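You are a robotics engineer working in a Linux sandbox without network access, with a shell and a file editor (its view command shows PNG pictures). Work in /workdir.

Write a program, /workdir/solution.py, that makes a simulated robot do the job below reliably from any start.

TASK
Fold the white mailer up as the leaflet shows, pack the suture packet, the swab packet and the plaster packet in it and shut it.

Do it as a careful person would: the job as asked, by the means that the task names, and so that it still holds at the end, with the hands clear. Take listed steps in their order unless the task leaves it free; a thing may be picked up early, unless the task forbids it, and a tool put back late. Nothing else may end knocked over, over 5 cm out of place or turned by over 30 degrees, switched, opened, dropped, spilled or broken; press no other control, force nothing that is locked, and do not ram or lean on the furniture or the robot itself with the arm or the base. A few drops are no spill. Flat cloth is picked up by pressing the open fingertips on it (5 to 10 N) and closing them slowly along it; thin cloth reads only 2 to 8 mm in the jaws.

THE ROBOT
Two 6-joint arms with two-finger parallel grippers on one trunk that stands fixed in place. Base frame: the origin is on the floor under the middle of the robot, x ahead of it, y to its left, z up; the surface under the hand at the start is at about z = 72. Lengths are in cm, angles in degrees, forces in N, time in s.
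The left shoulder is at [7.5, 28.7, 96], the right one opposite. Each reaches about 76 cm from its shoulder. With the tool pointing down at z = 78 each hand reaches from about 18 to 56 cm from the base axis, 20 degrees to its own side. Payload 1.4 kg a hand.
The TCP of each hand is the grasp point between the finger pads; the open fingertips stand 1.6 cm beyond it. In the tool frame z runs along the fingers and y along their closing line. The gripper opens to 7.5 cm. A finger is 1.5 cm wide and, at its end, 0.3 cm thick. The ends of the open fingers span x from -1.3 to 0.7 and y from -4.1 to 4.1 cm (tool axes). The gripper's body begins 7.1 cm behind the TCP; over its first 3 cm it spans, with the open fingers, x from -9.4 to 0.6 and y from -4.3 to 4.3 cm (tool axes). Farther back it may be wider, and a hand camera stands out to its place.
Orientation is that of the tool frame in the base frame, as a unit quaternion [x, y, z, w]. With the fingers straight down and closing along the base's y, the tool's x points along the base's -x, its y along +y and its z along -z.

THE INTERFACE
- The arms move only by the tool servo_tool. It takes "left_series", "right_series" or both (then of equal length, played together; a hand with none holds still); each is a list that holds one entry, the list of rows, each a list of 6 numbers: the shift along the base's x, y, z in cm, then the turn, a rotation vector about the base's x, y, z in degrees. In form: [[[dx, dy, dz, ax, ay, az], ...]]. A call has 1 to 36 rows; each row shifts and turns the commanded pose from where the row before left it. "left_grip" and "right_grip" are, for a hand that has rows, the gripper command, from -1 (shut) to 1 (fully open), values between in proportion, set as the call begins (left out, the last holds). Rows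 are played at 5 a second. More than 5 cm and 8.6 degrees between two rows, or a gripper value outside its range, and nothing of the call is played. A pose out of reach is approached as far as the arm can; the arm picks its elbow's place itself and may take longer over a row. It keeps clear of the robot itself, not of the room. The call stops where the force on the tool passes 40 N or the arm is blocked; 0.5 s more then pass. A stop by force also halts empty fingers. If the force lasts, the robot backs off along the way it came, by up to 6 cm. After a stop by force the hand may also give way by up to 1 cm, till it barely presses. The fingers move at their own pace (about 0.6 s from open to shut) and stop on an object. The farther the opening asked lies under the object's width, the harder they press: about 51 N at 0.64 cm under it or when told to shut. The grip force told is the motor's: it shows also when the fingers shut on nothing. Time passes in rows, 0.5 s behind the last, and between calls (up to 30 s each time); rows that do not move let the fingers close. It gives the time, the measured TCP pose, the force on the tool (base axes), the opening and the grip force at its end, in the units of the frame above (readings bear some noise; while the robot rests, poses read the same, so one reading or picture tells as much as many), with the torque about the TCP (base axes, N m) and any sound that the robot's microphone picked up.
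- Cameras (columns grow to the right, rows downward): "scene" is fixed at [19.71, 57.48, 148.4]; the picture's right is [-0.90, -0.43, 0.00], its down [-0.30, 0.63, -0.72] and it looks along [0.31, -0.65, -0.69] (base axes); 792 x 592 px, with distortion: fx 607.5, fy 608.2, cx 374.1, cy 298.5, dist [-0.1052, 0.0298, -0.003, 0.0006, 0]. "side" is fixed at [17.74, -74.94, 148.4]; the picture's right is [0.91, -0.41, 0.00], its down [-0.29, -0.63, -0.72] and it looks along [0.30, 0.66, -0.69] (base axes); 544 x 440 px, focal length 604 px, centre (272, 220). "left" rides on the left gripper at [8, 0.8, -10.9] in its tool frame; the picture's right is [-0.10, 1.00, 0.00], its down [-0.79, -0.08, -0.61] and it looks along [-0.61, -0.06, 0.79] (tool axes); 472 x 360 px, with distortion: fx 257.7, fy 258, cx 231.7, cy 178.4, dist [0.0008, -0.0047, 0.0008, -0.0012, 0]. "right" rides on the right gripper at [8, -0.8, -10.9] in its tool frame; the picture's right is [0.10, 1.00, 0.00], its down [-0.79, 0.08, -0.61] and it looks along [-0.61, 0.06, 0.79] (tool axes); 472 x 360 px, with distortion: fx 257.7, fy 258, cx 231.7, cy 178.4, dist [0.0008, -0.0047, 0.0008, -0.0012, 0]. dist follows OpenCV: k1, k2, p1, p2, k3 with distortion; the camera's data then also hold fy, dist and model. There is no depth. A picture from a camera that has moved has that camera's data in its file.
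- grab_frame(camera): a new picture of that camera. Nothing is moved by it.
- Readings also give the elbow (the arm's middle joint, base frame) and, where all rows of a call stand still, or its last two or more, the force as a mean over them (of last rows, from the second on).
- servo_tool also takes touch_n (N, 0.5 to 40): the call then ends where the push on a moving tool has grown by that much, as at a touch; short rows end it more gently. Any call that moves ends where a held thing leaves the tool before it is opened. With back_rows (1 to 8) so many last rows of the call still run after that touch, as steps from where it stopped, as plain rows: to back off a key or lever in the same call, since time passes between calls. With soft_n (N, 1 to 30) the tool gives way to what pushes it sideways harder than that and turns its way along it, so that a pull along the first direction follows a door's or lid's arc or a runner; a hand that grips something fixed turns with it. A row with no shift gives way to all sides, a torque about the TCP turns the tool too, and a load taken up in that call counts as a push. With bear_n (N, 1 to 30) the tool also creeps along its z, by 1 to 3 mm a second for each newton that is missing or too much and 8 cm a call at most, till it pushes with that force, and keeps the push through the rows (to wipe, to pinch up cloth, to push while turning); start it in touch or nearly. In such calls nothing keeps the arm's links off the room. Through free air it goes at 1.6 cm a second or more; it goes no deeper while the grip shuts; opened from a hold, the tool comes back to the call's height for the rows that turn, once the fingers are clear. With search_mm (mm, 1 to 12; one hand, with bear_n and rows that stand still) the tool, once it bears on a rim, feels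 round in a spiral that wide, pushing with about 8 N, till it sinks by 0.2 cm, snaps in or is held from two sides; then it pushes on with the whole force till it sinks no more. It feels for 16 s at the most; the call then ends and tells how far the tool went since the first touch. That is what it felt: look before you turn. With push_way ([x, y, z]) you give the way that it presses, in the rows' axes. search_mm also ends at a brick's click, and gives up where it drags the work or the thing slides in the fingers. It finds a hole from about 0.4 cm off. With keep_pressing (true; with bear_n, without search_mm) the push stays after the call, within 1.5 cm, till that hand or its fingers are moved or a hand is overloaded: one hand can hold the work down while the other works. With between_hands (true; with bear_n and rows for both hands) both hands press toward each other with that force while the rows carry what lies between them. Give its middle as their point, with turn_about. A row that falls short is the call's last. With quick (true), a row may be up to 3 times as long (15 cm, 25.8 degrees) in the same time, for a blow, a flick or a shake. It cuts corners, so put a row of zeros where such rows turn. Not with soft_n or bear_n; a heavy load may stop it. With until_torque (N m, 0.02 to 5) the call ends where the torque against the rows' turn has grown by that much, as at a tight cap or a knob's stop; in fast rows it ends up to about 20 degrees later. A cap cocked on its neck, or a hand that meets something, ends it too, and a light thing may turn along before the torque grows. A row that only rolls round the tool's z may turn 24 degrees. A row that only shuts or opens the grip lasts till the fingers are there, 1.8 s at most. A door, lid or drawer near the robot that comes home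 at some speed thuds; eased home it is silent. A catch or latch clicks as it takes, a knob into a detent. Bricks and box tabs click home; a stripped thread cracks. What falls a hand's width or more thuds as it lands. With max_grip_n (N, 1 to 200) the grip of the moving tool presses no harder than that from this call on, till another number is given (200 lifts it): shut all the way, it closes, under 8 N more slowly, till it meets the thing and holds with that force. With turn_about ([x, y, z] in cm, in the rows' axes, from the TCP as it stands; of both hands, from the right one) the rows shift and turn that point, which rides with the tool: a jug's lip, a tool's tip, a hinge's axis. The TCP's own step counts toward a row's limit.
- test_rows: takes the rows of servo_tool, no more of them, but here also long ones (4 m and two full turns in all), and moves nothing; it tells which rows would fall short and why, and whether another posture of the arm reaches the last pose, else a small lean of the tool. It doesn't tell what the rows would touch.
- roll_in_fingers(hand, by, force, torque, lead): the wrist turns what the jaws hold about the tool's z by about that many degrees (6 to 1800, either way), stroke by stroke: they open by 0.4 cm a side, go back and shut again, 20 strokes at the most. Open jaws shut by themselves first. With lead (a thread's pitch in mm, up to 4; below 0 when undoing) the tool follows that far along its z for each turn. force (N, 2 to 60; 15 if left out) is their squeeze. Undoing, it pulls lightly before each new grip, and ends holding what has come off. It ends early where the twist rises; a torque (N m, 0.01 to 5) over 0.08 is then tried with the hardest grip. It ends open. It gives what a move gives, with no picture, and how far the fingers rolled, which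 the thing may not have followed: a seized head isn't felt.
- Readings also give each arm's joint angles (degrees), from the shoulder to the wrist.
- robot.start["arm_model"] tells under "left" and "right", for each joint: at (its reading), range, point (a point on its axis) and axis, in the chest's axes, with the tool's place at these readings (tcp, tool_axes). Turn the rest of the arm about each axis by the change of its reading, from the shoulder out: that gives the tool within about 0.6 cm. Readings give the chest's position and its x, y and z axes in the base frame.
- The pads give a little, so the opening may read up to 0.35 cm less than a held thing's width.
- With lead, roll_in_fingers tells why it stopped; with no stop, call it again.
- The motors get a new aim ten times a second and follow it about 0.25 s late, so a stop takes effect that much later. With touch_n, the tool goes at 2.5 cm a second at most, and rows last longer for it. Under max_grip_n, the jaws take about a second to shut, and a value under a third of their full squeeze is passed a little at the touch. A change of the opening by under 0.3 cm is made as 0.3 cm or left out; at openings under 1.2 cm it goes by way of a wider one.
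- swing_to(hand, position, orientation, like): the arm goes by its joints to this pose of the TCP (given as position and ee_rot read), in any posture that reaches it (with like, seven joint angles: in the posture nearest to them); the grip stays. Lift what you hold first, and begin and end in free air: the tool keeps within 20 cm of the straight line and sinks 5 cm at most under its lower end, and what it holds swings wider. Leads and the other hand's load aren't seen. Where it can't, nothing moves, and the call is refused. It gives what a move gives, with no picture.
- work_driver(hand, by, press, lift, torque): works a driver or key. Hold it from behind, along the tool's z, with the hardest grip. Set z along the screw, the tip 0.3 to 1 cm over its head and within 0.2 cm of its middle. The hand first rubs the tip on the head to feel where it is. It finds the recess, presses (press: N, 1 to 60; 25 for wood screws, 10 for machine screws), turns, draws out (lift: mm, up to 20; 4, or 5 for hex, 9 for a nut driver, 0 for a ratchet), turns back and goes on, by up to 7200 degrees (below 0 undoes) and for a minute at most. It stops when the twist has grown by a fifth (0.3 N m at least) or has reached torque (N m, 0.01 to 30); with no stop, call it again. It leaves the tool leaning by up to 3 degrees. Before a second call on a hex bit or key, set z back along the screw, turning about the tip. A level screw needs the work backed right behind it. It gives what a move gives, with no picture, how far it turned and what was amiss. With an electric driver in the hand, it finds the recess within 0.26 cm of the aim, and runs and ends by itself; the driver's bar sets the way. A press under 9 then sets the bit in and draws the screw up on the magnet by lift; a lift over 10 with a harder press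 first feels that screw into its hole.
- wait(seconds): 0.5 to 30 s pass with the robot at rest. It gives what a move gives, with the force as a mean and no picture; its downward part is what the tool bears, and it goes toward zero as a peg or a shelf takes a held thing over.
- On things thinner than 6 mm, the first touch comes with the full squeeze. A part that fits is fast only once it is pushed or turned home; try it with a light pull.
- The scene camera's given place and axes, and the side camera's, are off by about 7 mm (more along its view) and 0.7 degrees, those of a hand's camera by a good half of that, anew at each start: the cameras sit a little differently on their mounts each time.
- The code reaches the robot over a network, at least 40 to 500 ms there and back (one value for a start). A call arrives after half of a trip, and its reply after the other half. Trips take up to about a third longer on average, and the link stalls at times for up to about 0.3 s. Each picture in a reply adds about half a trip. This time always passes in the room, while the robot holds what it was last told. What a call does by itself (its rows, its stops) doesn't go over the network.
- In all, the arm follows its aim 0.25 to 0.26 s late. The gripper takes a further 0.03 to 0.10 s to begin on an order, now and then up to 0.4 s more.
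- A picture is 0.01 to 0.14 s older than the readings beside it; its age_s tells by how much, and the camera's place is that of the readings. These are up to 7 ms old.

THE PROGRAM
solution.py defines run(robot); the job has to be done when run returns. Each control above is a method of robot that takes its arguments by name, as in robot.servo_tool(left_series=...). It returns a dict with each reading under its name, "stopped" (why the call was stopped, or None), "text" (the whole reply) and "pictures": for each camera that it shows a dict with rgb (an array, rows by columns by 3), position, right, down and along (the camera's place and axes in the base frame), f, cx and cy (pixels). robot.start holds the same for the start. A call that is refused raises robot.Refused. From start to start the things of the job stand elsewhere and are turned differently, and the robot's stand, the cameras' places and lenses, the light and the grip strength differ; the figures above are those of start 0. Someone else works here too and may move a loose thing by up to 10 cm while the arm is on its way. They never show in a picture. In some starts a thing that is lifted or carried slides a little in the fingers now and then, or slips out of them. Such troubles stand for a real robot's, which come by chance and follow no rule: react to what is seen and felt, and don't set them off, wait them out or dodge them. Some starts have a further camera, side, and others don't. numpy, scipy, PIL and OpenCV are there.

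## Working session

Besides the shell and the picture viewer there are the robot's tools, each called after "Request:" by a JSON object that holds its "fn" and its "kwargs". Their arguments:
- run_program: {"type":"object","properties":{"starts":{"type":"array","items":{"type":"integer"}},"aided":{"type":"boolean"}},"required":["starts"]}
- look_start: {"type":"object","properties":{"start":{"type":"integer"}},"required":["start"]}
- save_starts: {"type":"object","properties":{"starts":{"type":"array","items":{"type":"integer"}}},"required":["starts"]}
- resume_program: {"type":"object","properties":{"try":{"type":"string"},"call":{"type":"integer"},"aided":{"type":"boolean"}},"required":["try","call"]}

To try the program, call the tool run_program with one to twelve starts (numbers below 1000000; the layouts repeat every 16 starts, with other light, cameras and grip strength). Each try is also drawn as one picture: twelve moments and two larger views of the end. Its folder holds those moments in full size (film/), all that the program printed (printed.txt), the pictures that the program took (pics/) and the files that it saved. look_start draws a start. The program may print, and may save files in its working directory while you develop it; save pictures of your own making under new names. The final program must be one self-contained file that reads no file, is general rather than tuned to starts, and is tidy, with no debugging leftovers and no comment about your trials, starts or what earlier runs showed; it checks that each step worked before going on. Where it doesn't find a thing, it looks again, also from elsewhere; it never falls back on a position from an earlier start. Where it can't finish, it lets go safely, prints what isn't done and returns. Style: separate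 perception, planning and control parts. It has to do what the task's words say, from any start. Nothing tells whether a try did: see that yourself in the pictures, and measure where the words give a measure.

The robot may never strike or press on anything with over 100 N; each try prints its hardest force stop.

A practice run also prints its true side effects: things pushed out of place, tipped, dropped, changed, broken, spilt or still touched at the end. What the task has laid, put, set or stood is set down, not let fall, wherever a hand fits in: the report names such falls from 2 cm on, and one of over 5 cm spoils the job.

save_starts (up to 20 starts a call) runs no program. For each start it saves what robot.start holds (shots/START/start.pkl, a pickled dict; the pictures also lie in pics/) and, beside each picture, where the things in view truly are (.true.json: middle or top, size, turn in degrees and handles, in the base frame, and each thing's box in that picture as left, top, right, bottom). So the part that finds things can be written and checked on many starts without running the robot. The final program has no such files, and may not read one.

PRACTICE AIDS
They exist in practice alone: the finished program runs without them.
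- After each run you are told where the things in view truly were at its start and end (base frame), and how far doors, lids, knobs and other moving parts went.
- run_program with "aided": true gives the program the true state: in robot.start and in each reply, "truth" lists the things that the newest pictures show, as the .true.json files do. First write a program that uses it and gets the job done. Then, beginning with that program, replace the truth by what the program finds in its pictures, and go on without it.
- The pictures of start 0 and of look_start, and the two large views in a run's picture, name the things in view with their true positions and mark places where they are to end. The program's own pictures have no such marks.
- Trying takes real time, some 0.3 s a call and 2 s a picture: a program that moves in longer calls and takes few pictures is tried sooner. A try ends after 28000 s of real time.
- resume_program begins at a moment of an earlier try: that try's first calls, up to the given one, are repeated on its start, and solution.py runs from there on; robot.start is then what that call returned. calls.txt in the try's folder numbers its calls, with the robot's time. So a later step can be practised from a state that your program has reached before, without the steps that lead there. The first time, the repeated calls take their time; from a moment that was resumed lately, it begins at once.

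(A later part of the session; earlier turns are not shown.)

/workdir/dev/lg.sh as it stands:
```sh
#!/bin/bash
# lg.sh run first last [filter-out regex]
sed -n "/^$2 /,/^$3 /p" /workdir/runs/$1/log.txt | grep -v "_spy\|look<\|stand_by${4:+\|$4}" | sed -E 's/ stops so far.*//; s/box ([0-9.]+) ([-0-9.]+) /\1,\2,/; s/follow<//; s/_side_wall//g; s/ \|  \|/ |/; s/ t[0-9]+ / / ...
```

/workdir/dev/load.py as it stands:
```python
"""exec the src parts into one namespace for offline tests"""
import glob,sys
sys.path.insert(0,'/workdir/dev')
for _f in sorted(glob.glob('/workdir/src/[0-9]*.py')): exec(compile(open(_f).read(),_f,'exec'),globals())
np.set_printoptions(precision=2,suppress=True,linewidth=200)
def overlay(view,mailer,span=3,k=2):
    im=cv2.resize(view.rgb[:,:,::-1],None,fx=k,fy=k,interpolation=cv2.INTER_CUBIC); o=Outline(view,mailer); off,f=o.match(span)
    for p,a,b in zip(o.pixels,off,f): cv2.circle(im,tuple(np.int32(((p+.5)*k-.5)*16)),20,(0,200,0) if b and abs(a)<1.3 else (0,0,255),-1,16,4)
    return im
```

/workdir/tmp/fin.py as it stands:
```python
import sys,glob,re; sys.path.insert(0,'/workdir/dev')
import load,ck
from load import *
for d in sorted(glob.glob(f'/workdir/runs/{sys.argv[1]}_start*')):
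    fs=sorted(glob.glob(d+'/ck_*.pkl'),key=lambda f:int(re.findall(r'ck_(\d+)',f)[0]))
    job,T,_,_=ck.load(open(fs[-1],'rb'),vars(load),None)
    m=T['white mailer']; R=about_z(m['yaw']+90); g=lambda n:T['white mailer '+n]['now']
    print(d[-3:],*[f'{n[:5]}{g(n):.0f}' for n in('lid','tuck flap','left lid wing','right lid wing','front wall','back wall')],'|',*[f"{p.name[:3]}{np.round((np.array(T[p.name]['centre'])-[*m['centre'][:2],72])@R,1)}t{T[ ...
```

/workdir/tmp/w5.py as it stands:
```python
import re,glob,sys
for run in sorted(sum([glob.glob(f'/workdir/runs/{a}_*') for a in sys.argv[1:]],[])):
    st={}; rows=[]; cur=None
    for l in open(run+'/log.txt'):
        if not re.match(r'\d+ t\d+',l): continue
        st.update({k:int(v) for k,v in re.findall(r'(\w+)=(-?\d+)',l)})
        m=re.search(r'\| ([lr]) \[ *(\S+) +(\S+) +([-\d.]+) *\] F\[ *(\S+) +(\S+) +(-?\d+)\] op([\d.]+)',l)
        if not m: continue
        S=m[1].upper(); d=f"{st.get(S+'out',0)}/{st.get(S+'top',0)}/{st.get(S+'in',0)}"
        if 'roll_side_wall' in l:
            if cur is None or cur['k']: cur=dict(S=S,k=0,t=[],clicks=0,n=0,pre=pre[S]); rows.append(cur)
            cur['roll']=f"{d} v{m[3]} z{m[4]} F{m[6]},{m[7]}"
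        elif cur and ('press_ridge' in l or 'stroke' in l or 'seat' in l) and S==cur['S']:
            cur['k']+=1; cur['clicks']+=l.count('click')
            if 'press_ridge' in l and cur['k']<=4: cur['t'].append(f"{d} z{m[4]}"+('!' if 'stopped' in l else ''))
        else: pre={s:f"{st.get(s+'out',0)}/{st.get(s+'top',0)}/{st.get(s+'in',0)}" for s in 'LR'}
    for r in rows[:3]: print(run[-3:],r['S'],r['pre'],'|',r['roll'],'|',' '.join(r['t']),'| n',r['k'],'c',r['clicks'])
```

```bash
cd /workdir; python3 tmp/fin.py 071; python3 tmp/w5.py 071 | sort -k2,2 -s; grep -h "TROUBLE\|WRONG\|LOST\|passed its\|blocked" runs/071_*/log.txt | cut -c1-170; grep MARK runs/071_start157/log.txt | tr '\n' ';'
```

```text
152 lid91 tuck 88 left 93 right93 front89 back 91 | sut[ 2.3 -0.3  1.1]t0 swa[ 1.6 -0.3  2.7]t0 pla[ 1.3 -0.8  4.3]t0 seen 179
153 lid91 tuck 88 left 92 right92 front89 back 91 | sut[2.3 0.9 1.1]t0 swa[1.9 0.8 2.7]t0 pla[ 1.6 -0.3  4.3]t0 seen 179
154 lid91 tuck 88 left 93 right93 front89 back 91 | sut[ 2.2 -0.   1.1]t0 swa[1.5 0.6 2.7]t0 pla[ 0.9 -0.8  4.3]t0 seen 179
155 lid91 tuck 88 left 93 right93 front89 back 91 | sut[2.  0.3 1.1]t0 swa[ 1.8 -0.   2.7]t0 pla[ 1.4 -0.5  4.3]t0 seen 178
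156 lid91 tuck 88 left 92 right92 front89 back 91 | sut[1.8 0.5 1.1]t0 swa[1.4 0.  2.7]t0 pla[ 0.7 -0.4  4.3]t0 seen 179
157 lid91 tuck 88 left 92 right92 front89 back 91 | sut[1.7 0.2 1.1]t0 swa[1.6 0.5 2.7]t0 pla[ 1.5 -0.6  4.3]t0 seen 178
158 lid91 tuck 88 left 93 right93 front89 back 91 | sut[2.2 0.2 1.1]t0 swa[1.7 0.7 2.7]t0 pla[1.2 0.2 4.3]t0 seen 179
159 lid91 tuck 88 left 92 right93 front89 back 91 | sut[ 2.1 -0.1  1.1]t0 swa[1.6 0.3 2.7]t0 pla[ 1.3 -0.6  4.3]t0 seen 179
160 lid91 tuck 88 left 92 right92 front89 back 91 | sut[2.1 0.1 1.1]t0 swa[1.8 0.2 2.7]t0 pla[ 1.5 -0.   4.3]t0 seen 179
161 lid91 tuck 88 left 92 right92 front89 back 91 | sut[2.  0.  1.1]t0 swa[1.6 0.3 2.7]t0 pla[ 1.3 -0.9  4.3]t0 seen 179
162 lid91 tuck 88 left 92 right92 front89 back 91 | sut[2.1 0.6 1.1]t0 swa[1.7 0.6 2.7]t0 pla[ 1.2 -1.   4.3]t0 seen 179
163 lid91 tuck 88 left 93 right93 front89 back 91 | sut[2.5 0.3 1.1]t0 swa[1.5 0.3 2.7]t0 pla[ 1.4 -0.6  4.3]t0 seen 179
152 L 30/1/22 | 90/10/38 v9.9 z5.7 F-10,-7 | 90/23/98 z3.6 86/75/61 z2.8 86/88/61 z3.4 89/98/61 z3.6 | n 20 c 2
153 L 28/2/20 | 90/10/38 v9.4 z5.7 F-7,-5 | 90/22/99 z3.7 87/79/59 z2.7 87/98/53 z3.3 89/98/57 z3.7 | n 20 c 2
154 L 29/1/21 | 90/7/31 v9.7 z6.1 F-7,-7 | 90/34/86 z3.6 85/73/56 z2.7 85/78/59 z3.3 88/83/64 z3.5 | n 18 c 2
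155 L 29/1/21 | 90/9/37 v9.5 z5.9 F-8,-6 | 90/21/100 z3.7 87/81/59 z2.8 87/98/54 z4.! 87/98/58 z3.5 | n 20 c 2
156 L 28/2/22 | 90/10/38 v9.5 z5.7 F-7,-6 | 90/21/100 z3.7 86/77/59 z3.2 89/93/59 z4.2! 89/96/56 z3.3 | n 28 c 2
158 L 32/3/20 | 90/10/39 v9.7 z5.7 F-8,-8 | 90/22/98 z3.7 87/77/60 z2.8 89/98/54 z3.4 89/98/59 z3.8 | n 18 c 2
159 L 30/1/20 | 90/10/37 v9.6 z5.7 F-8,-6 | 90/21/100 z3.7 87/78/62 z2.9 87/90/57 z3.5 87/98/57 z4.3! | n 17 c 2
160 L 28/1/20 | 90/10/37 v9.7 z5.6 F-8,-6 | 90/20/100 z3.6 86/77/60 z2.9 86/82/55 z4.3! 86/82/55 z3.2 | n 20 c 2
161 L 28/1/23 | 90/9/40 v9.6 z5.7 F-7,-4 | 90/19/103 z3.6 90/24/103 z3.1 88/78/70 z3.4 88/96/66 z3.5 | n 16 c 2
162 L 26/2/20 | 90/8/35 v9.4 z5.8 F-6,-4 | 90/21/100 z3.7 87/80/59 z2.9 87/98/52 z3.4 87/98/56 z3.8 | n 20 c 2
163 L 27/2/22 | 90/10/38 v9.4 z5.7 F-8,-6 | 90/23/98 z3.6 87/77/61 z2.7 87/91/57 z3.4 89/98/57 z3.7 | n 22 c 2
152 R 28/2/20 | 90/14/40 v9.4 z5.5 F-7,-5 | 90/26/94 z3.8 87/77/61 z2.9 87/83/54 z3.8 87/92/63 z3.9 | n 19 c 2
153 R 28/2/21 | 90/12/39 v9.7 z5.6 F-7,-5 | 90/20/99 z3.7 87/76/62 z2.9 87/81/57 z3.6 89/98/61 z3.7 | n 18 c 2
154 R 28/2/21 | 90/14/41 v9.5 z5.6 F-7,-5 | 90/22/99 z3.9 87/77/61 z2.9 87/86/61 z3.6 89/98/59 z3.8 | n 18 c 2
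155 R 24/2/20 | 90/18/42 v9.6 z5.4 F-9,-5 | 90/38/82 z3.9 90/98/43 z2.9 90/98/46 z3.8 90/98/54 z4.1 | n 17 c 2
156 R 28/2/21 | 90/14/41 v9.5 z5.6 F-7,-5 | 90/20/98 z3.9 90/35/91 z3.4 87/80/64 z3.9 87/97/61 z3.9 | n 19 c 2
157 R 28/2/23 | 90/8/42 v9.7 z5.7 F-8,-7 | 90/15/105 z3.8 90/15/105 z3.4 87/11/124 z3.7 89/2/140 z3.9 | n 75 c 0
157 R 52/33/82 | 88/33/82 v9.9 z5. F-5,-1 | 88/50/88 z3.5 88/59/83 z3.1 88/69/79 z3.6 88/78/79 z3.8 | n 51 c 0
157 R 51/40/76 | 88/40/76 v9.9 z4.9 F-3,0 | 88/60/81 z3.5 88/70/69 z3.1 88/79/69 z3.7 88/90/74 z3.9 | n 46 c 2
158 R 30/1/20 | 90/13/39 v9.6 z5.5 F-7,-4 | 90/22/97 z3.8 90/33/92 z3.2 85/64/72 z4.8! 85/64/72 z3.8 | n 21 c 2
159 R 29/2/21 | 90/14/40 v9.6 z5.5 F-6,-4 | 90/20/100 z3.6 90/32/93 z3.2 88/88/60 z3.6 88/98/60 z3.8 | n 17 c 2
160 R 27/2/21 | 90/14/41 v9.5 z5.6 F-7,-4 | 90/24/96 z3.8 87/68/75 z3.1 87/82/56 z3.9 89/98/58 z3.9 | n 17 c 2
161 R 28/2/21 | 90/13/40 v9.4 z5.8 F-5,-5 | 90/21/100 z3.9 86/76/61 z3.1 86/78/57 z3.8 86/83/63 z4. | n 30 c 2
162 R 29/2/21 | 90/15/41 v9.5 z5.4 F-7,-6 | 90/23/96 z3.7 90/34/90 z3.2 88/89/59 z3.4 88/98/59 z3.7 | n 19 c 2
163 R 30/2/20 | 90/12/40 v9.8 z5.6 F-8,-5 | 90/26/94 z3.7 87/77/59 z3. 87/82/54 z3.8 89/92/64 z3.9 | n 21 c 2
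436 TROUBLE a hand fell short in row 1 (row 1: the arm can't take that pose from this posture; short by 0.0 cm and 3.0 degrees)
360 t956 follow<press_ridge box 41.7 -2.1 -1 | Ltop=98 Lin=54 | l [-1.1  9.1  4. ] F[-1  0 -3] op2.8 g10 stopped:stopped in row 5 (left hand): the arm was blocked; the co
366 t860 follow<stroke_side_wall box 41.3 0.0 -2 | Ltop=76 Lin=96 | l [-1.7  8.6  1.4] F[ 2 -2  0] op1.9 g2 stopped:stopped in row 2 (right hand): the force on the tool p
428 t981 follow<seat_side_wall box 41.1 -0.2 -3 | Rin=114 | r [-1.1  9.4  0.6] F[0 0 1] op2.4 stopped:stopped in row 2 (right hand): the force on the tool passed its limi
486 SEEN 1v 0.5s 0.54/370 d -0.09 2.13 -1.1 WRONG 
59 TROUBLE the plaster packet is not in the fingers
338 t861 follow<press_ridge box 41.5 -0.1 -1 | Ltop=98 | l [-0.9  9.2  4.3] F[ 1 -1 -2] op2.3 g9 stopped:stopped in row 6 (left hand): the arm was blocked; the commanded 
0 MARK finding the blank;54 MARK creasing an inner wall;54 MARK laying the mailer straight;54 MARK moving the suture packet aside;65 MARK moving the swab packet aside;79 MARK laying the mailer straight;93 MARK laying the mailer straight;116 MARK laying the mailer straight;137 MARK creasing an inner wall;148 MARK creasing an inner wall;159 MARK raising the front wall;171 MARK raising the back wall;189 MARK raising the back wall;216 MARK folding the ears in;216 MARK laying the mailer straight;247 MARK folding the ears in;268 MARK locking a side wall;268 MARK raising a side wall;388 MARK locking a side wall;467 MARK locking a side wall;467 MARK laying the mailer straight;477 MARK folding the ears in;563 MARK locking a side wall;563 MARK laying the mailer straight;573 MARK raising a side wall;622 MARK packing the suture packet;640 MARK packing the swab packet;658 MARK packing the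 plaster packet;676 MARK shutting the lid;676 MARK folding a wing in;694 MARK folding a wing in;712 MARK folding the tuck flap;760 MARK end;
```

```bash
cd /workdir; W=118 dev/lg.sh 071_start157 424 500 'swing\|grip<stroke' | awk 'NR<8 || NR>14'
```

```text
424 stroke 41.1,-0.1,-3 | Rin=115 | r [-1.2 9. 1.7] F[-2 3 2] op1.3
426 stroke 41.1,-0.1,-3 | r [-1.5 9.7 0.5] F[-1 0 -25] op0.9 g15
427 stroke 41.1,-0.1,-3 | r [-1.2 9. 0.9] F[4 -4 -14] op0.9 g14
428 seat 41.1,-0.2,-3 | Rin=114 | r [-1.1 9.4 0.6] F[0 0 1] op2.4 STOP 2 force on the tool passed its limit at 40 N (t
429 seat 41.1,-0.3,-3 | l [-0.2 9.6 6.1] F[-4 -1 -17] op6.1
430 seat 41.1,-0.3,-3 | Rtop=54 Rin=103 | r [-1.1 8.1 2.1] F[0 -2 2] op3.2
431 seat 41.0,-0.3,-3 | Lwing=-2 Rout=84 Rtop=38 Rin=93 | r [-2.2 9.9 3.4] F[0 -2 -1] op3.3 g8
439 stroke 41.0,-0.2,-3 | Rout=90 Rtop=57 Rin=112 | r [-1.2 8.8 1.4] F[-2 4 2] op2.1
440 stroke 41.0,-0.2,-3 | Rin=115 | r [-1.3 9. 1.4] F[-3 3 0] op1.5
442 stroke 41.0,-0.2,-3 | Rin=114 | r [-1.3 9. 1.4] F[-2 3 2] op1.5
444 stroke 41.0,-0.2,-3 | Rin=115 | r [-1.3 9.1 1.4] F[-1 3 0] op1.5
446 stroke 41.0,-0.2,-3 | r [-1.3 9.2 0.8] F[-1 -2 -21] op0.9 g10
447 stroke 41.0,-0.2,-3 | r [-1.3 9.1 0.7] F[1 -2 -11] op0.9 g9
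448 stroke 40.9,-0.3,-4 | Lbe=65 Rtop=58 Rin=111 | r [-1.3 8.6 1.3] F[0 -1 -1] op2.0
449 stroke 40.9,-0.3,-4 | Rin=116 | r [-1.3 8.9 1.3] F[-3 4 3] op1.4
451 stroke 40.9,-0.3,-4 | Rin=114 | r [-1.3 8.9 1.3] F[-2 2 1] op1.5
453 stroke 40.9,-0.3,-4 | Rin=114 | r [-1.4 8.9 1.3] F[-1 1 2] op1.5
455 stroke 40.9,-0.3,-4 | r [-1.3 9.2 0.8] F[0 0 -21] op0.9 g10
456 stroke 40.9,-0.3,-4 | r [-1.2 9.1 0.7] F[2 -1 -12] op0.9 g10
457 seat 40.8,-0.3,-4 | Rtop=52 Rin=100 | r [-0.9 8.2 2.8] F[0 0 2] op3.5
458 seat 40.8,-0.3,-4 | Rout=86 Rtop=49 Rin=94 | r [-0.9 8.2 2.9] F[1 -1 0] op5.5
459 seat 40.8,-0.3,-4 | Rout=84 Rtop=45 Rin=87 | r [-0.9 8.2 2.9] F[1 -2 0] op7.5
460 seat 40.8,-0.3,-4 | Rtop=40 Rin=78 | r [-0.9 14.1 14.5] F[-3 2 -1] op7.5
462 lift_off_ears 40.8,-0.3,-4 | front=75 back=78 Lfe=72 | l [-0.3 9.9 8.7] F[-1 0 2] op6.1
463 let_go_of_ears 40.8,-0.3,-4 | l [-1.8 14.2 10.6] F[-1 1 2] op6.1
467 SEEN 2v 2.3s 0.86/714 d 0.02 -0.03 -0.7 Rfe89+4 Rbe81+4 Rout51+4 
467 MARK locking a side wall
467 MARK laying the mailer straight
470 approach 40.8,-0.3,-4 | l [-6.5 4.1 4.2] F[2 -2 -2] op4.9
471 grip<slide 41.2,-0.3,-4 | Rin=76 | l [-6.6 3.8 4.4] F[3 -2 -1] op0.3 g24
472 slide 42.1,0.3,0 | back=76 | l [-6.6 3.8 4.2] F[3 -2 -3] op0.3 g24
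473 grip<slide 42.1,0.3,0 | l [-6.6 3.8 4.1] F[2 0 -1] op5.0
474 slide 42.1,0.3,0 | l [-6.2 3.4 12.6] F[-1 1 2] op5.0
477 SEEN 2v 0.7s 0.89/722 d -0.11 -0.06 -0.3 Rout51+4 Rin115-4 
477 MARK folding the ears in
479 approach 42.1,0.3,0 | r [-0.1 18.1 1.8] F[-1 0 -3] op7.5
480 pin 42.1,0.3,0 | r [-0.6 17.8 0.3] F[4 1 -25] op7.5
482 push_along 42.1,0.3,0 | Lbe=78 | l [2.6 10.5 3. ] F[1 1 1] op0.0
483 push_along 42.5,-3.3,1 | l [4. 9.8 3. ] F[2 -1 2] op0.0
484 push_along 42.5,-3.3,1 | Lbe=73 | l [1.2 21.4 7.9] F[0 0 2] op0.0
486 SEEN 1v 0.5s 0.54/370 d -0.09 2.13 -1.1 WRONG 
487 unpin 42.5,-2.8,0 | r [-0.4 14.3 12.8] F[2 -1 2] op7.5
490 SEEN 2v 0.9s 0.85/705 d -0.08 -0.12 0.0 Rbe80+5 Rout52+4 Rin115+5 
494 approach 42.5,-2.8,0 | r [-0.2 4.3 1.9] F[0 1 -1] op0.0
495 pin 42.5,-2.8,0 | r [-0.4 4.3 0.3] F[-1 1 -18] op0.0
496 approach 42.5,-2.8,0 | l [-5.6 9.2 7.5] F[3 0 -3] op6.1
497 draw_front_wall 42.5,-2.8,0 | front=82 | l [-4. 9.6 6.2] F[3 1 -7] op6.1
498 draw_front_wall 42.5,-2.8,0 | front=93 | l [-3.2 9.4 6. ] F[1 -1 -15] op6.1
499 unpin 42.5,-2.8,0 | r [-0.2 4.2 12.3] F[1 -1 2] op0.0
```

```bash
cd /workdir; ls; ls src; wc -l src/*; diff -r src tmp/src_ctx23 && echo same; ls runs | tail -15; cat build.py
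```

```text
build.py
dev
pics
runs
shots
solution.py
src
start0
tmp
tools_mosaic.py
00_head.py
10_model.py
20_arm.py
30_see.py
33_track.py
35_table.py
40_plan.py
50_ctl.py
60_moves.py
70_job.py
    76 src/00_head.py
   134 src/10_model.py
   163 src/20_arm.py
   267 src/30_see.py
   151 src/33_track.py
   129 src/35_table.py
   387 src/40_plan.py
   198 src/50_ctl.py
   470 src/60_moves.py
   388 src/70_job.py
  2363 total
same
069_start150
069_start151
070_start143
071_start152
071_start153
071_start154
071_start155
071_start156
071_start157
071_start158
071_start159
071_start160
071_start161
071_start162
071_start163
"""python3 build.py [experiment.py]: solution.py from src/ (with the dev hooks and an experiment if given)."""
import glob,sys
s=''.join(open(f).read().rstrip('\n')+'\n\n\n' for f in sorted(glob.glob('/workdir/src/[0-9]*.py'))).rstrip('\n')+'\n'
if len(sys.argv)>1: s+=open('/workdir/dev/hooks.py').read()+'\n'+open(sys.argv[1]).read()
open('/workdir/solution.py','w').write(s)
```

```bash
cd /workdir; cat src/70_job.py
```

```text
# ======================================================================================
# The job
# ======================================================================================

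SIDE_PIN = (0, 18, CARD), posture(90, 38), 22, OPEN     # on a side wall that still lies flat
FLOOR_PIN = (-1, 3.6, CARD), posture(90, 30, 8), 15
STEEP_PIN = (0, 4.2, CARD), posture(90, 13), 15         # clear of a side wall that is half raised
LIGHT_PIN = *FLOOR_PIN[:2], 12                          # leaves room under the force limit for the jolts of locking
SQUARE = np.array([88, 87.3])       # front and back wall: if they lean farther out, their ears bar a side wall


class Job(Moves):
    def __init__(self, robot):
        super().__init__(robot)
        self.station = None     # the pose (x, y, yaw) in which the mailer is worked on
        self.bare = None        # the cells of the table's map on which a packet may be put
        self.packets = {packet.name: packet for packet in PACKETS}      # those outside the box
        self.put_aside = set()  # names of packets
        self.doubts = dict.fromkeys(SIDES, 3)       # goes that a side wall gets while its tabs aren't heard to click
        self.other_dips = cycle((0, -1, 1))         # so that a pinch that fails isn't repeated just so
        self.stirred = {}       # creases that were worked on since the last survey, and their likely folds

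    def fold(self, name):
        return self.mailer.folds[name]

    def do(self):
        self.achieve("finding the blank", lambda: self.station is not None, self.get_bearings)
        for side in SIDES:
            self.work("creasing an inner wall", lambda: self.mailer.bend(side) > 15, self.crease_inner_wall, side,
                      tries=5)
        self.work("raising the front wall", lambda: self.fold(FRONT) > 72, self.raise_front_wall)
        self.work("raising the back wall", lambda: self.fold(BACK) > 70, self.raise_back_wall, tries=5)
        self.station[0] = max(self.station[0], LEAST_X)
        for side in SIDES:
            self.work("folding the ears in", lambda: not self.open_ears(side), self.fold_ears, side)
        for side in (RIGHT, LEFT):
            self.work("locking a side wall", lambda: self.is_seated(side), self.lock_side_wall, side, tries=6)
        self.station[1] = 0
        for name in list(self.packets):
            self.work(f"packing the {name}", lambda: name not in self.packets, self.pack, name, tries=6)
        self.achieve("shutting the lid", self.is_shut, self.shut)

    def achieve(self, what, done, step, *arguments, tries=4):
        """Repeats a step till its result is seen."""
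        for _ in range(tries):
            if done():
                return
            try:
                step(*arguments)
            except Trouble as trouble:
                print(f"{what}: {trouble}")
                self.recover()
        if not done():
            raise GiveUp(what)

    def work(self, what, done, step, *arguments, tries=4):
        """The same for a step that needs the mailer at the work place."""
        def in_place():
            self.lay_straight()
            step(*arguments)

        self.achieve(what, done, in_place, tries=tries)

    def recover(self):
        if self.station is not None:
            self.back_off(*SIDES)
            try:
                self.survey(*SIDES)
            except Trouble as trouble:
                raise GiveUp("finding the mailer again") from trouble

    # ---- Looking

    def get_bearings(self):
        """Finds the blank, calibrates the arms and cameras on it, and chooses the work place."""
        crew = self.crew
        crew.swing(*map(parked, SIDES), openings=dict.fromkeys(SIDES, OPEN))
        blank = self.search_blank()
        views = [self.look_from(*calibration_looks(blank, side), parked(side)) for side in SIDES]
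        self.mailer = calibrate_arms([crew.hands[side].arm for side in SIDES], views, blank)
        if self.mailer is None:
            raise Trouble("the hands' cameras disagree about the blank")
        for name in crew.fixed_cameras:
            view = crew.look(name)
            aim_roughly(view, self.mailer, 3.2)
            if fit_edges([view], self.mailer, (8, 5, 3, 3), camera=(1, 1)).support.sum() > 100:
                crew.fixed_poses[name] = view.position, view.axes
        views = self.look_over_table()
        round_packets = cells_under([packet.corners() for packet in self.known_packets()], 3)
        self.bare = bare_table(views, self.mailer) | round_packets
        edge = max(table_edge(view, self.mailer) for view in views)
        self.bare &= MAP_X > edge + 1
        self.station = work_place(self.bare, self.mailer, edge)
        self.stand_by(*SIDES)
        self.survey(*SIDES)

    def search_blank(self):
        fits = [find_blank(self.crew.look(name)) for name in self.crew.fixed_cameras]
        if max(fit.support.sum() for fit in fits) < 120:
            fits += [find_blank(view) for side in SIDES for view in self.look_from(*table_looks(side))]
        best = max(fits, key=lambda fit: fit.support.sum())
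        if best.support.sum() < 60:
            raise Trouble("the blank is not in sight")
        return best.mailer

    def look_over_table(self):
        """Notes where the packets are that can be seen from afar; gives the hands' views."""
        views = [view for side in SIDES for view in self.look_from(*table_looks(side))]
        fixed = [self.crew.look(name) for name in self.crew.fixed_poses]
        for name, packet in self.packets.items():
            found, _ = min((find_packet(view, packet) for view in views + fixed), key=lambda match: match[1])
            self.packets[name] = found or replace(packet, x=np.nan)
        return views

    def survey(self, *sides):
        """Measures the mailer's place and folds with the cameras of these hands, which stand by."""
        views = [self.crew.look(side) for side in sides]
        fit = track_mailer(views, self.mailer, self.stirred)
        if fit.share < 0.62 and len(sides) > 1:
            views += self.look_from(*(second_look(facing_robot(self.mailer), side) for side in sides))
            self.stand_by(*sides)
            fit = track_mailer(views, self.mailer, self.stirred)
        if fit.share < 0.5:
            raise Trouble("the mailer is not seen clearly")
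        self.mailer, self.stirred = fit.mailer, {}

    # ---- The packets

    def known_packets(self):
        return [packet for packet in self.packets.values() if not np.isnan(packet.x)]

    def reach_for(self, name):
        """Brings a hand over a packet, till its camera shows the packet where it was expected. Gives the grasp."""
        for _ in range(6):
            if np.isnan(self.packets[name].x):
                self.look_over_table()
            packet = self.packets[name]
            if np.isnan(packet.x):
                raise Trouble(f"the {name} is not in sight")
            side = LEFT if packet.y > 0 else RIGHT
            arm = self.crew.hands[side].arm
            grasp = packet_grasp(arm, side, packet, self.mailer)
            if grasp is None:
                self.packets[name] = replace(packet, x=np.nan)
                self.packets[name] = self.rake(side, packet)
                continue
            for height in (0, 9):
                found, misfit = find_packet(*self.look_from(raised(backed(grasp[0], 9), height)), packet)
                if found:
                    break
            self.packets[name] = found or replace(packet, x=np.nan)
            if found and np.hypot(found.x - packet.x, found.y - packet.y) < (1.5 if misfit < 0.3 else 0.7):
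                if abs(wrapped(found.yaw - packet.yaw, 180)) < 12:
                    return moved_along(grasp[0], packet, found), grasp[1]
        raise Trouble(f"the {name} can't be reached")

    @contextmanager
    def carrying(self, name):
        """Holds a packet; if the way fails with the packet still in the fingers, it is put back."""
        grasp, pitch = self.reach_for(name)
        packet = self.packets[name]
        try:
            self.take_packet(packet, grasp)
            yield grasp, pitch
        except Trouble:
            if abs(self.crew.hands[grasp.side].opening - packet.width) < 0.8:
                self.crew.swing(raised(grasp, 9))
                self.set_down(packet, grasp)
            raise

    def move_aside(self, name, needed):
        with self.carrying(name) as (grasp, pitch):
            side, packet = grasp.side, self.packets[name]
            others = [other for other in self.known_packets() if other.name != name]
            spot = packet_spot(self.crew.hands[side].arm, side, packet, pitch, needed, others, self.bare)
            self.set_down(packet, laid_down(side, spot, pitch))
            self.packets[name] = spot
            self.put_aside.add(name)
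        self.crew.swing(parked(side))

    def pack(self, name):
        side, level = LEFT, CARD + PACKET_HEIGHT * (len(PACKETS) - len(self.packets))
        try:
            with self.carrying(name) as (grasp, pitch):
                side = grasp.side
                self.crew.follow(replace(raised(grasp, 9), pace=2))
                self.put_in(side, replace(self.packets[name], level=level), pitch)
        except Trouble as trouble:
            print(f"packing the {name}: {trouble}")
            self.recover()
        if shows_inside(self.look_inside(side), self.mailer, replace(self.packets[name], level=level)):
            del self.packets[name]
        self.stand_by(*SIDES)
        self.survey(*SIDES)

    # ---- The work place

    def is_in_place(self):
        """The side walls are locked in a narrower range of places than the rest of the work needs."""
        x, y, yaw = self.mailer.pose - self.station
        slack = 1.7 if all(map(self.is_seated, SIDES)) else 1
        near = -1 < x < 1.6 * slack and abs(y) < 2.5 * slack and abs(wrapped(yaw)) < 5.5 * slack
        return near and self.fold(FRONT) > 55

    def lay_straight(self):
        self.achieve("laying the mailer straight", self.is_in_place, self.put_in_place, tries=24)

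    def put_in_place(self):
        """One step toward the work place: the way is cleared, the front wall raised, and the mailer slid by that."""
        needed = needed_room(self.mailer, self.station)
        in_the_way = [name for name in self.packets if self.is_in_the_way(name, needed)]
        for name in in_the_way:
            self.achieve(f"moving the {name} aside", lambda: not self.is_in_the_way(name, needed),
                         self.move_aside, name, needed)
        if not in_the_way:
            arms = {side: hand.arm for side, hand in self.crew.hands.items()}
            if self.fold(FRONT) > 55:
                way, arrived = slide_by_front_wall(arms, self.mailer, self.station)
                self.make_room_for(way[0].side)
                self.slide(way, arrived)
            elif pinch := front_wall_pinch(arms, self.mailer):
                self.make_room_for(pinch.side)
                self.stirred[FRONT] = 23 if self.fold(FRONT) < 15 else 80
                self.pinch_fold(replace(pinch, dip=pinch.dip + next(self.other_dips)), self.fold(FRONT))
            else:
                side = LEFT if self.mailer.y > 0 else RIGHT
                self.make_room_for(side)
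                self.drag(side, shift_into_reach(arms, self.mailer, self.station))
        self.stand_by(*SIDES)
        self.survey(*SIDES)

    def make_room_for(self, side):
        self.crew.swing(out_of_the_way(-side))

    def is_in_the_way(self, name, needed):
        packet = self.packets[name]
        return np.isnan(packet.x) or lies_in(packet, core(needed) if name in self.put_aside else needed)

    # ---- Folding

    def crease_inner_wall(self, side):
        """While the wall lies flat: bends it up a little, so that a finger gets under it later."""
        self.stirred[part(side, "inner wall")] = 22
        pinch = Pinch(side, (0, 16.3), 180, 1, 6.2, pitch=(5, 10), most_inset=0.6, bite=12)
        self.pinch_fold(pinch, self.mailer.bend(side))
        self.survey(side)

    def push(self, side, way, name, likely):
        self.stirred[name] = likely
        self.push_along(*way(self.place(side)))
        self.survey(side)

    def raise_front_wall(self):
        with self.pinned(RIGHT, *SIDE_PIN):
            self.push(LEFT, front_wall_way, FRONT, 80)

    def raise_back_wall(self):
        with self.pinned(RIGHT, *SIDE_PIN):
            if self.fold(BACK) < 8:
                self.stirred[BACK] = 15
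                self.pinch_fold(Pinch(LEFT, (HALF_DEPTH, 10.8), 90, 1, 6.0, tilt=42), self.fold(BACK))
                self.survey(LEFT)
            if self.fold(BACK) >= 8:
                self.push(LEFT, back_wall_way, BACK, 78)
        self.survey(*SIDES)

    def open_ears(self, side):
        return [name for name in ("front ear", "back ear") if self.fold(part(side, name)) < 66]

    def fold_ears(self, side):
        with self.pinned(-side, *(FLOOR_PIN if self.mailer.is_locked(-side) else SIDE_PIN)):
            for name in self.open_ears(side):
                if name == "front ear":
                    self.stirred[FRONT] = 68      # the push leans the wall out
                    self.push(side, front_ear_way, part(side, name), 86)
                else:
                    self.push(side, back_ear_way, part(side, name), 78)
        self.survey(*SIDES)

    def draw_walls_square(self, side):
        """Has a hand hold the front and back walls upright by its side's ears. Lifts it again if that fails."""
        ears, outer = [part(side, "front ear"), part(side, "back ear")], part(-side, "outer wall")
        self.pin(-side, *STEEP_PIN)
        if not (hold_ears := self.draw_front_wall(side)):
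            self.lift_off_ears(side)
        self.unpin(-side)
        if hold_ears:
            wall, opening = 84, EAR_SPAN
            self.push_along(*back_wall_upright_way(self.place(-side), min(self.fold(BACK) - 5, 55)),
                            meanwhile=partial(hold_ears, wall, opening))
            for _ in range(5):
                self.stirred.update({FRONT: 87, BACK: 87, outer: self.fold(outer), **dict.fromkeys(ears, 82)})
                self.survey(-side)
                short = np.maximum(SQUARE - [self.fold(FRONT), self.fold(BACK)], 0)
                if short.max() < 2.2:
                    return True
                if short.max() > 9 or opening < 4.5:
                    break
                short = np.minimum(short, 7)
                wall, opening = wall + short[0], opening - 0.107 * short.sum()
                hold_ears(wall, opening)
            self.lift_off_ears(side)
        self.stirred.update({FRONT: 74, BACK: 68, **dict.fromkeys(ears, 76)})
        self.survey(-side)
        return False

    @contextmanager
    def walls_square(self, side):
        self.come_over_ears(side)
        with self.holding(side, self.let_go_of_ears):
            if not any(self.draw_walls_square(side) for _ in range(3)):
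                raise Trouble("the walls don't come square")
            yield

    def raise_side_wall(self, side):
        outer, inner = part(side, "outer wall"), part(side, "inner wall")
        with self.pinned(-side, *FLOOR_PIN):
            self.stirred.update({outer: 32, inner: self.fold(inner)})
            self.lift_side_wall(side)
        self.survey(*SIDES)

    def is_seated(self, side):
        return self.mailer.is_locked(side) and self.doubts[side] <= 0

    def lock_side_wall(self, side):
        outer, top, inner = (part(side, name) for name in ("outer wall", "wall top", "inner wall"))
        for other in SIDES:
            if self.fold(part(other, "outer wall")) < 20:
                self.work("folding the ears in", lambda: not self.open_ears(other), self.fold_ears, other)
        self.work("raising a side wall", lambda: self.fold(outer) > 18, self.raise_side_wall, side)
        with self.pinned(-side, *LIGHT_PIN) if self.mailer.is_locked(-side) else self.walls_square(-side):
            locked = {outer: 90, top: 90, inner: 90}
            self.stirred.update(locked)
            self.roll_side_wall(side)
            self.doubts[side] -= 1
            if self.seat_side_wall(side):
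                self.mailer, self.stirred, self.doubts[side] = self.mailer.with_folds(locked), {}, 0
            self.stand_by(side)
        self.stirred.update({FRONT: 84, BACK: 84})
        self.survey(*SIDES)

    # ---- Shutting

    def is_shut(self):
        """The lid stays level only with its tuck flap inside."""
        return self.fold(BACK) + self.fold(LID) > 172

    def fold_wing(self, side):
        self.hold_lid(-side)
        self.stirred.update({LID: self.fold(LID), part(side, "lid wing"): 94})
        with self.holding(-side, lambda holder: self.let_go_of_lid(holder, self.fold(TUCK))):
            self.push_along(*wing_way(self.place(side)))
        self.survey(*SIDES)

    def fold_tuck_flap(self):
        self.pin_side_wall(RIGHT)
        with self.holding(RIGHT, self.let_go_of_side_wall):
            self.hold_lid(LEFT)
            self.stirred.update({LID: 15, TUCK: 54})
            self.bend_tuck_flap(LEFT)
        self.survey(*SIDES)

    def shut(self):
        if self.fold(LID) < 55:
            self.lay_straight()
            for side in SIDES:
                self.work("folding a wing in", lambda: self.fold(part(side, "lid wing")) > 86, self.fold_wing, side)
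            self.work("folding the tuck flap", lambda: self.fold(TUCK) > 40, self.fold_tuck_flap)
            self.stirred.update({LID: 91, TUCK: 90})
            self.pin_side_wall(RIGHT)
            with self.holding(RIGHT, self.let_go_of_side_wall):
                self.lower_lid(LEFT)
        else:
            self.stirred[LID] = 91
            self.come_onto_lid(LEFT)
        self.press_lid_home(LEFT)
        self.survey(*SIDES)


def run(robot):
    job = Job(robot)
    try:
        job.do()
        print("The mailer is folded, packed and shut.")
    except GiveUp as step:
        print(f"Not done: {step}, and what comes after it.")
    with suppress(Trouble):
        job.crew.swing(*map(parked, SIDES), openings=dict.fromkeys(SIDES, OPEN))
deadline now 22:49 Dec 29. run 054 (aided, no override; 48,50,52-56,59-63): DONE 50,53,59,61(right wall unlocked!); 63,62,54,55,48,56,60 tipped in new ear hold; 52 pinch
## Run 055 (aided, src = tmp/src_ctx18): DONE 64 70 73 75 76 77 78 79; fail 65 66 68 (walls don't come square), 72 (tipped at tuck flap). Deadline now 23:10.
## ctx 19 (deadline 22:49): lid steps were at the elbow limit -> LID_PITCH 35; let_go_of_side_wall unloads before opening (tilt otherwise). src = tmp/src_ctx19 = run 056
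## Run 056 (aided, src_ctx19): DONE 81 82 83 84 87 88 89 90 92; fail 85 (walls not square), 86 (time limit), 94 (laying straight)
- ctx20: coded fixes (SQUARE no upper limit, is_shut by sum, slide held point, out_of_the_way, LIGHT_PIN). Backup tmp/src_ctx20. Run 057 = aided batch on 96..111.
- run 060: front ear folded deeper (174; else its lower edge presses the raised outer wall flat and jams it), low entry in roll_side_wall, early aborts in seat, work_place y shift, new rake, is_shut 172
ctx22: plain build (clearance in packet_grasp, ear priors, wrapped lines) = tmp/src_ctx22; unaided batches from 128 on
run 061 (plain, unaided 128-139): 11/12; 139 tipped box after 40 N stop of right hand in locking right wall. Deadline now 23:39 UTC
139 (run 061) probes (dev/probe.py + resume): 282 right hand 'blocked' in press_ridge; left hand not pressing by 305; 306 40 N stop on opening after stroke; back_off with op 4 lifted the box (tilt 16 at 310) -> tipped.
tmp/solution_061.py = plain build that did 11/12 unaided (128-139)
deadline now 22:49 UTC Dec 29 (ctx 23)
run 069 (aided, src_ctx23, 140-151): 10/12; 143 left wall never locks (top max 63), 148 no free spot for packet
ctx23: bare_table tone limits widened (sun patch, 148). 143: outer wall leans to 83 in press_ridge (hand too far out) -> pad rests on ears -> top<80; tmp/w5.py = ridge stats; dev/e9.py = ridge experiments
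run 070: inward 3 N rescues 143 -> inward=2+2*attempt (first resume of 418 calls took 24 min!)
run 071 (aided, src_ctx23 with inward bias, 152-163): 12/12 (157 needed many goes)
```

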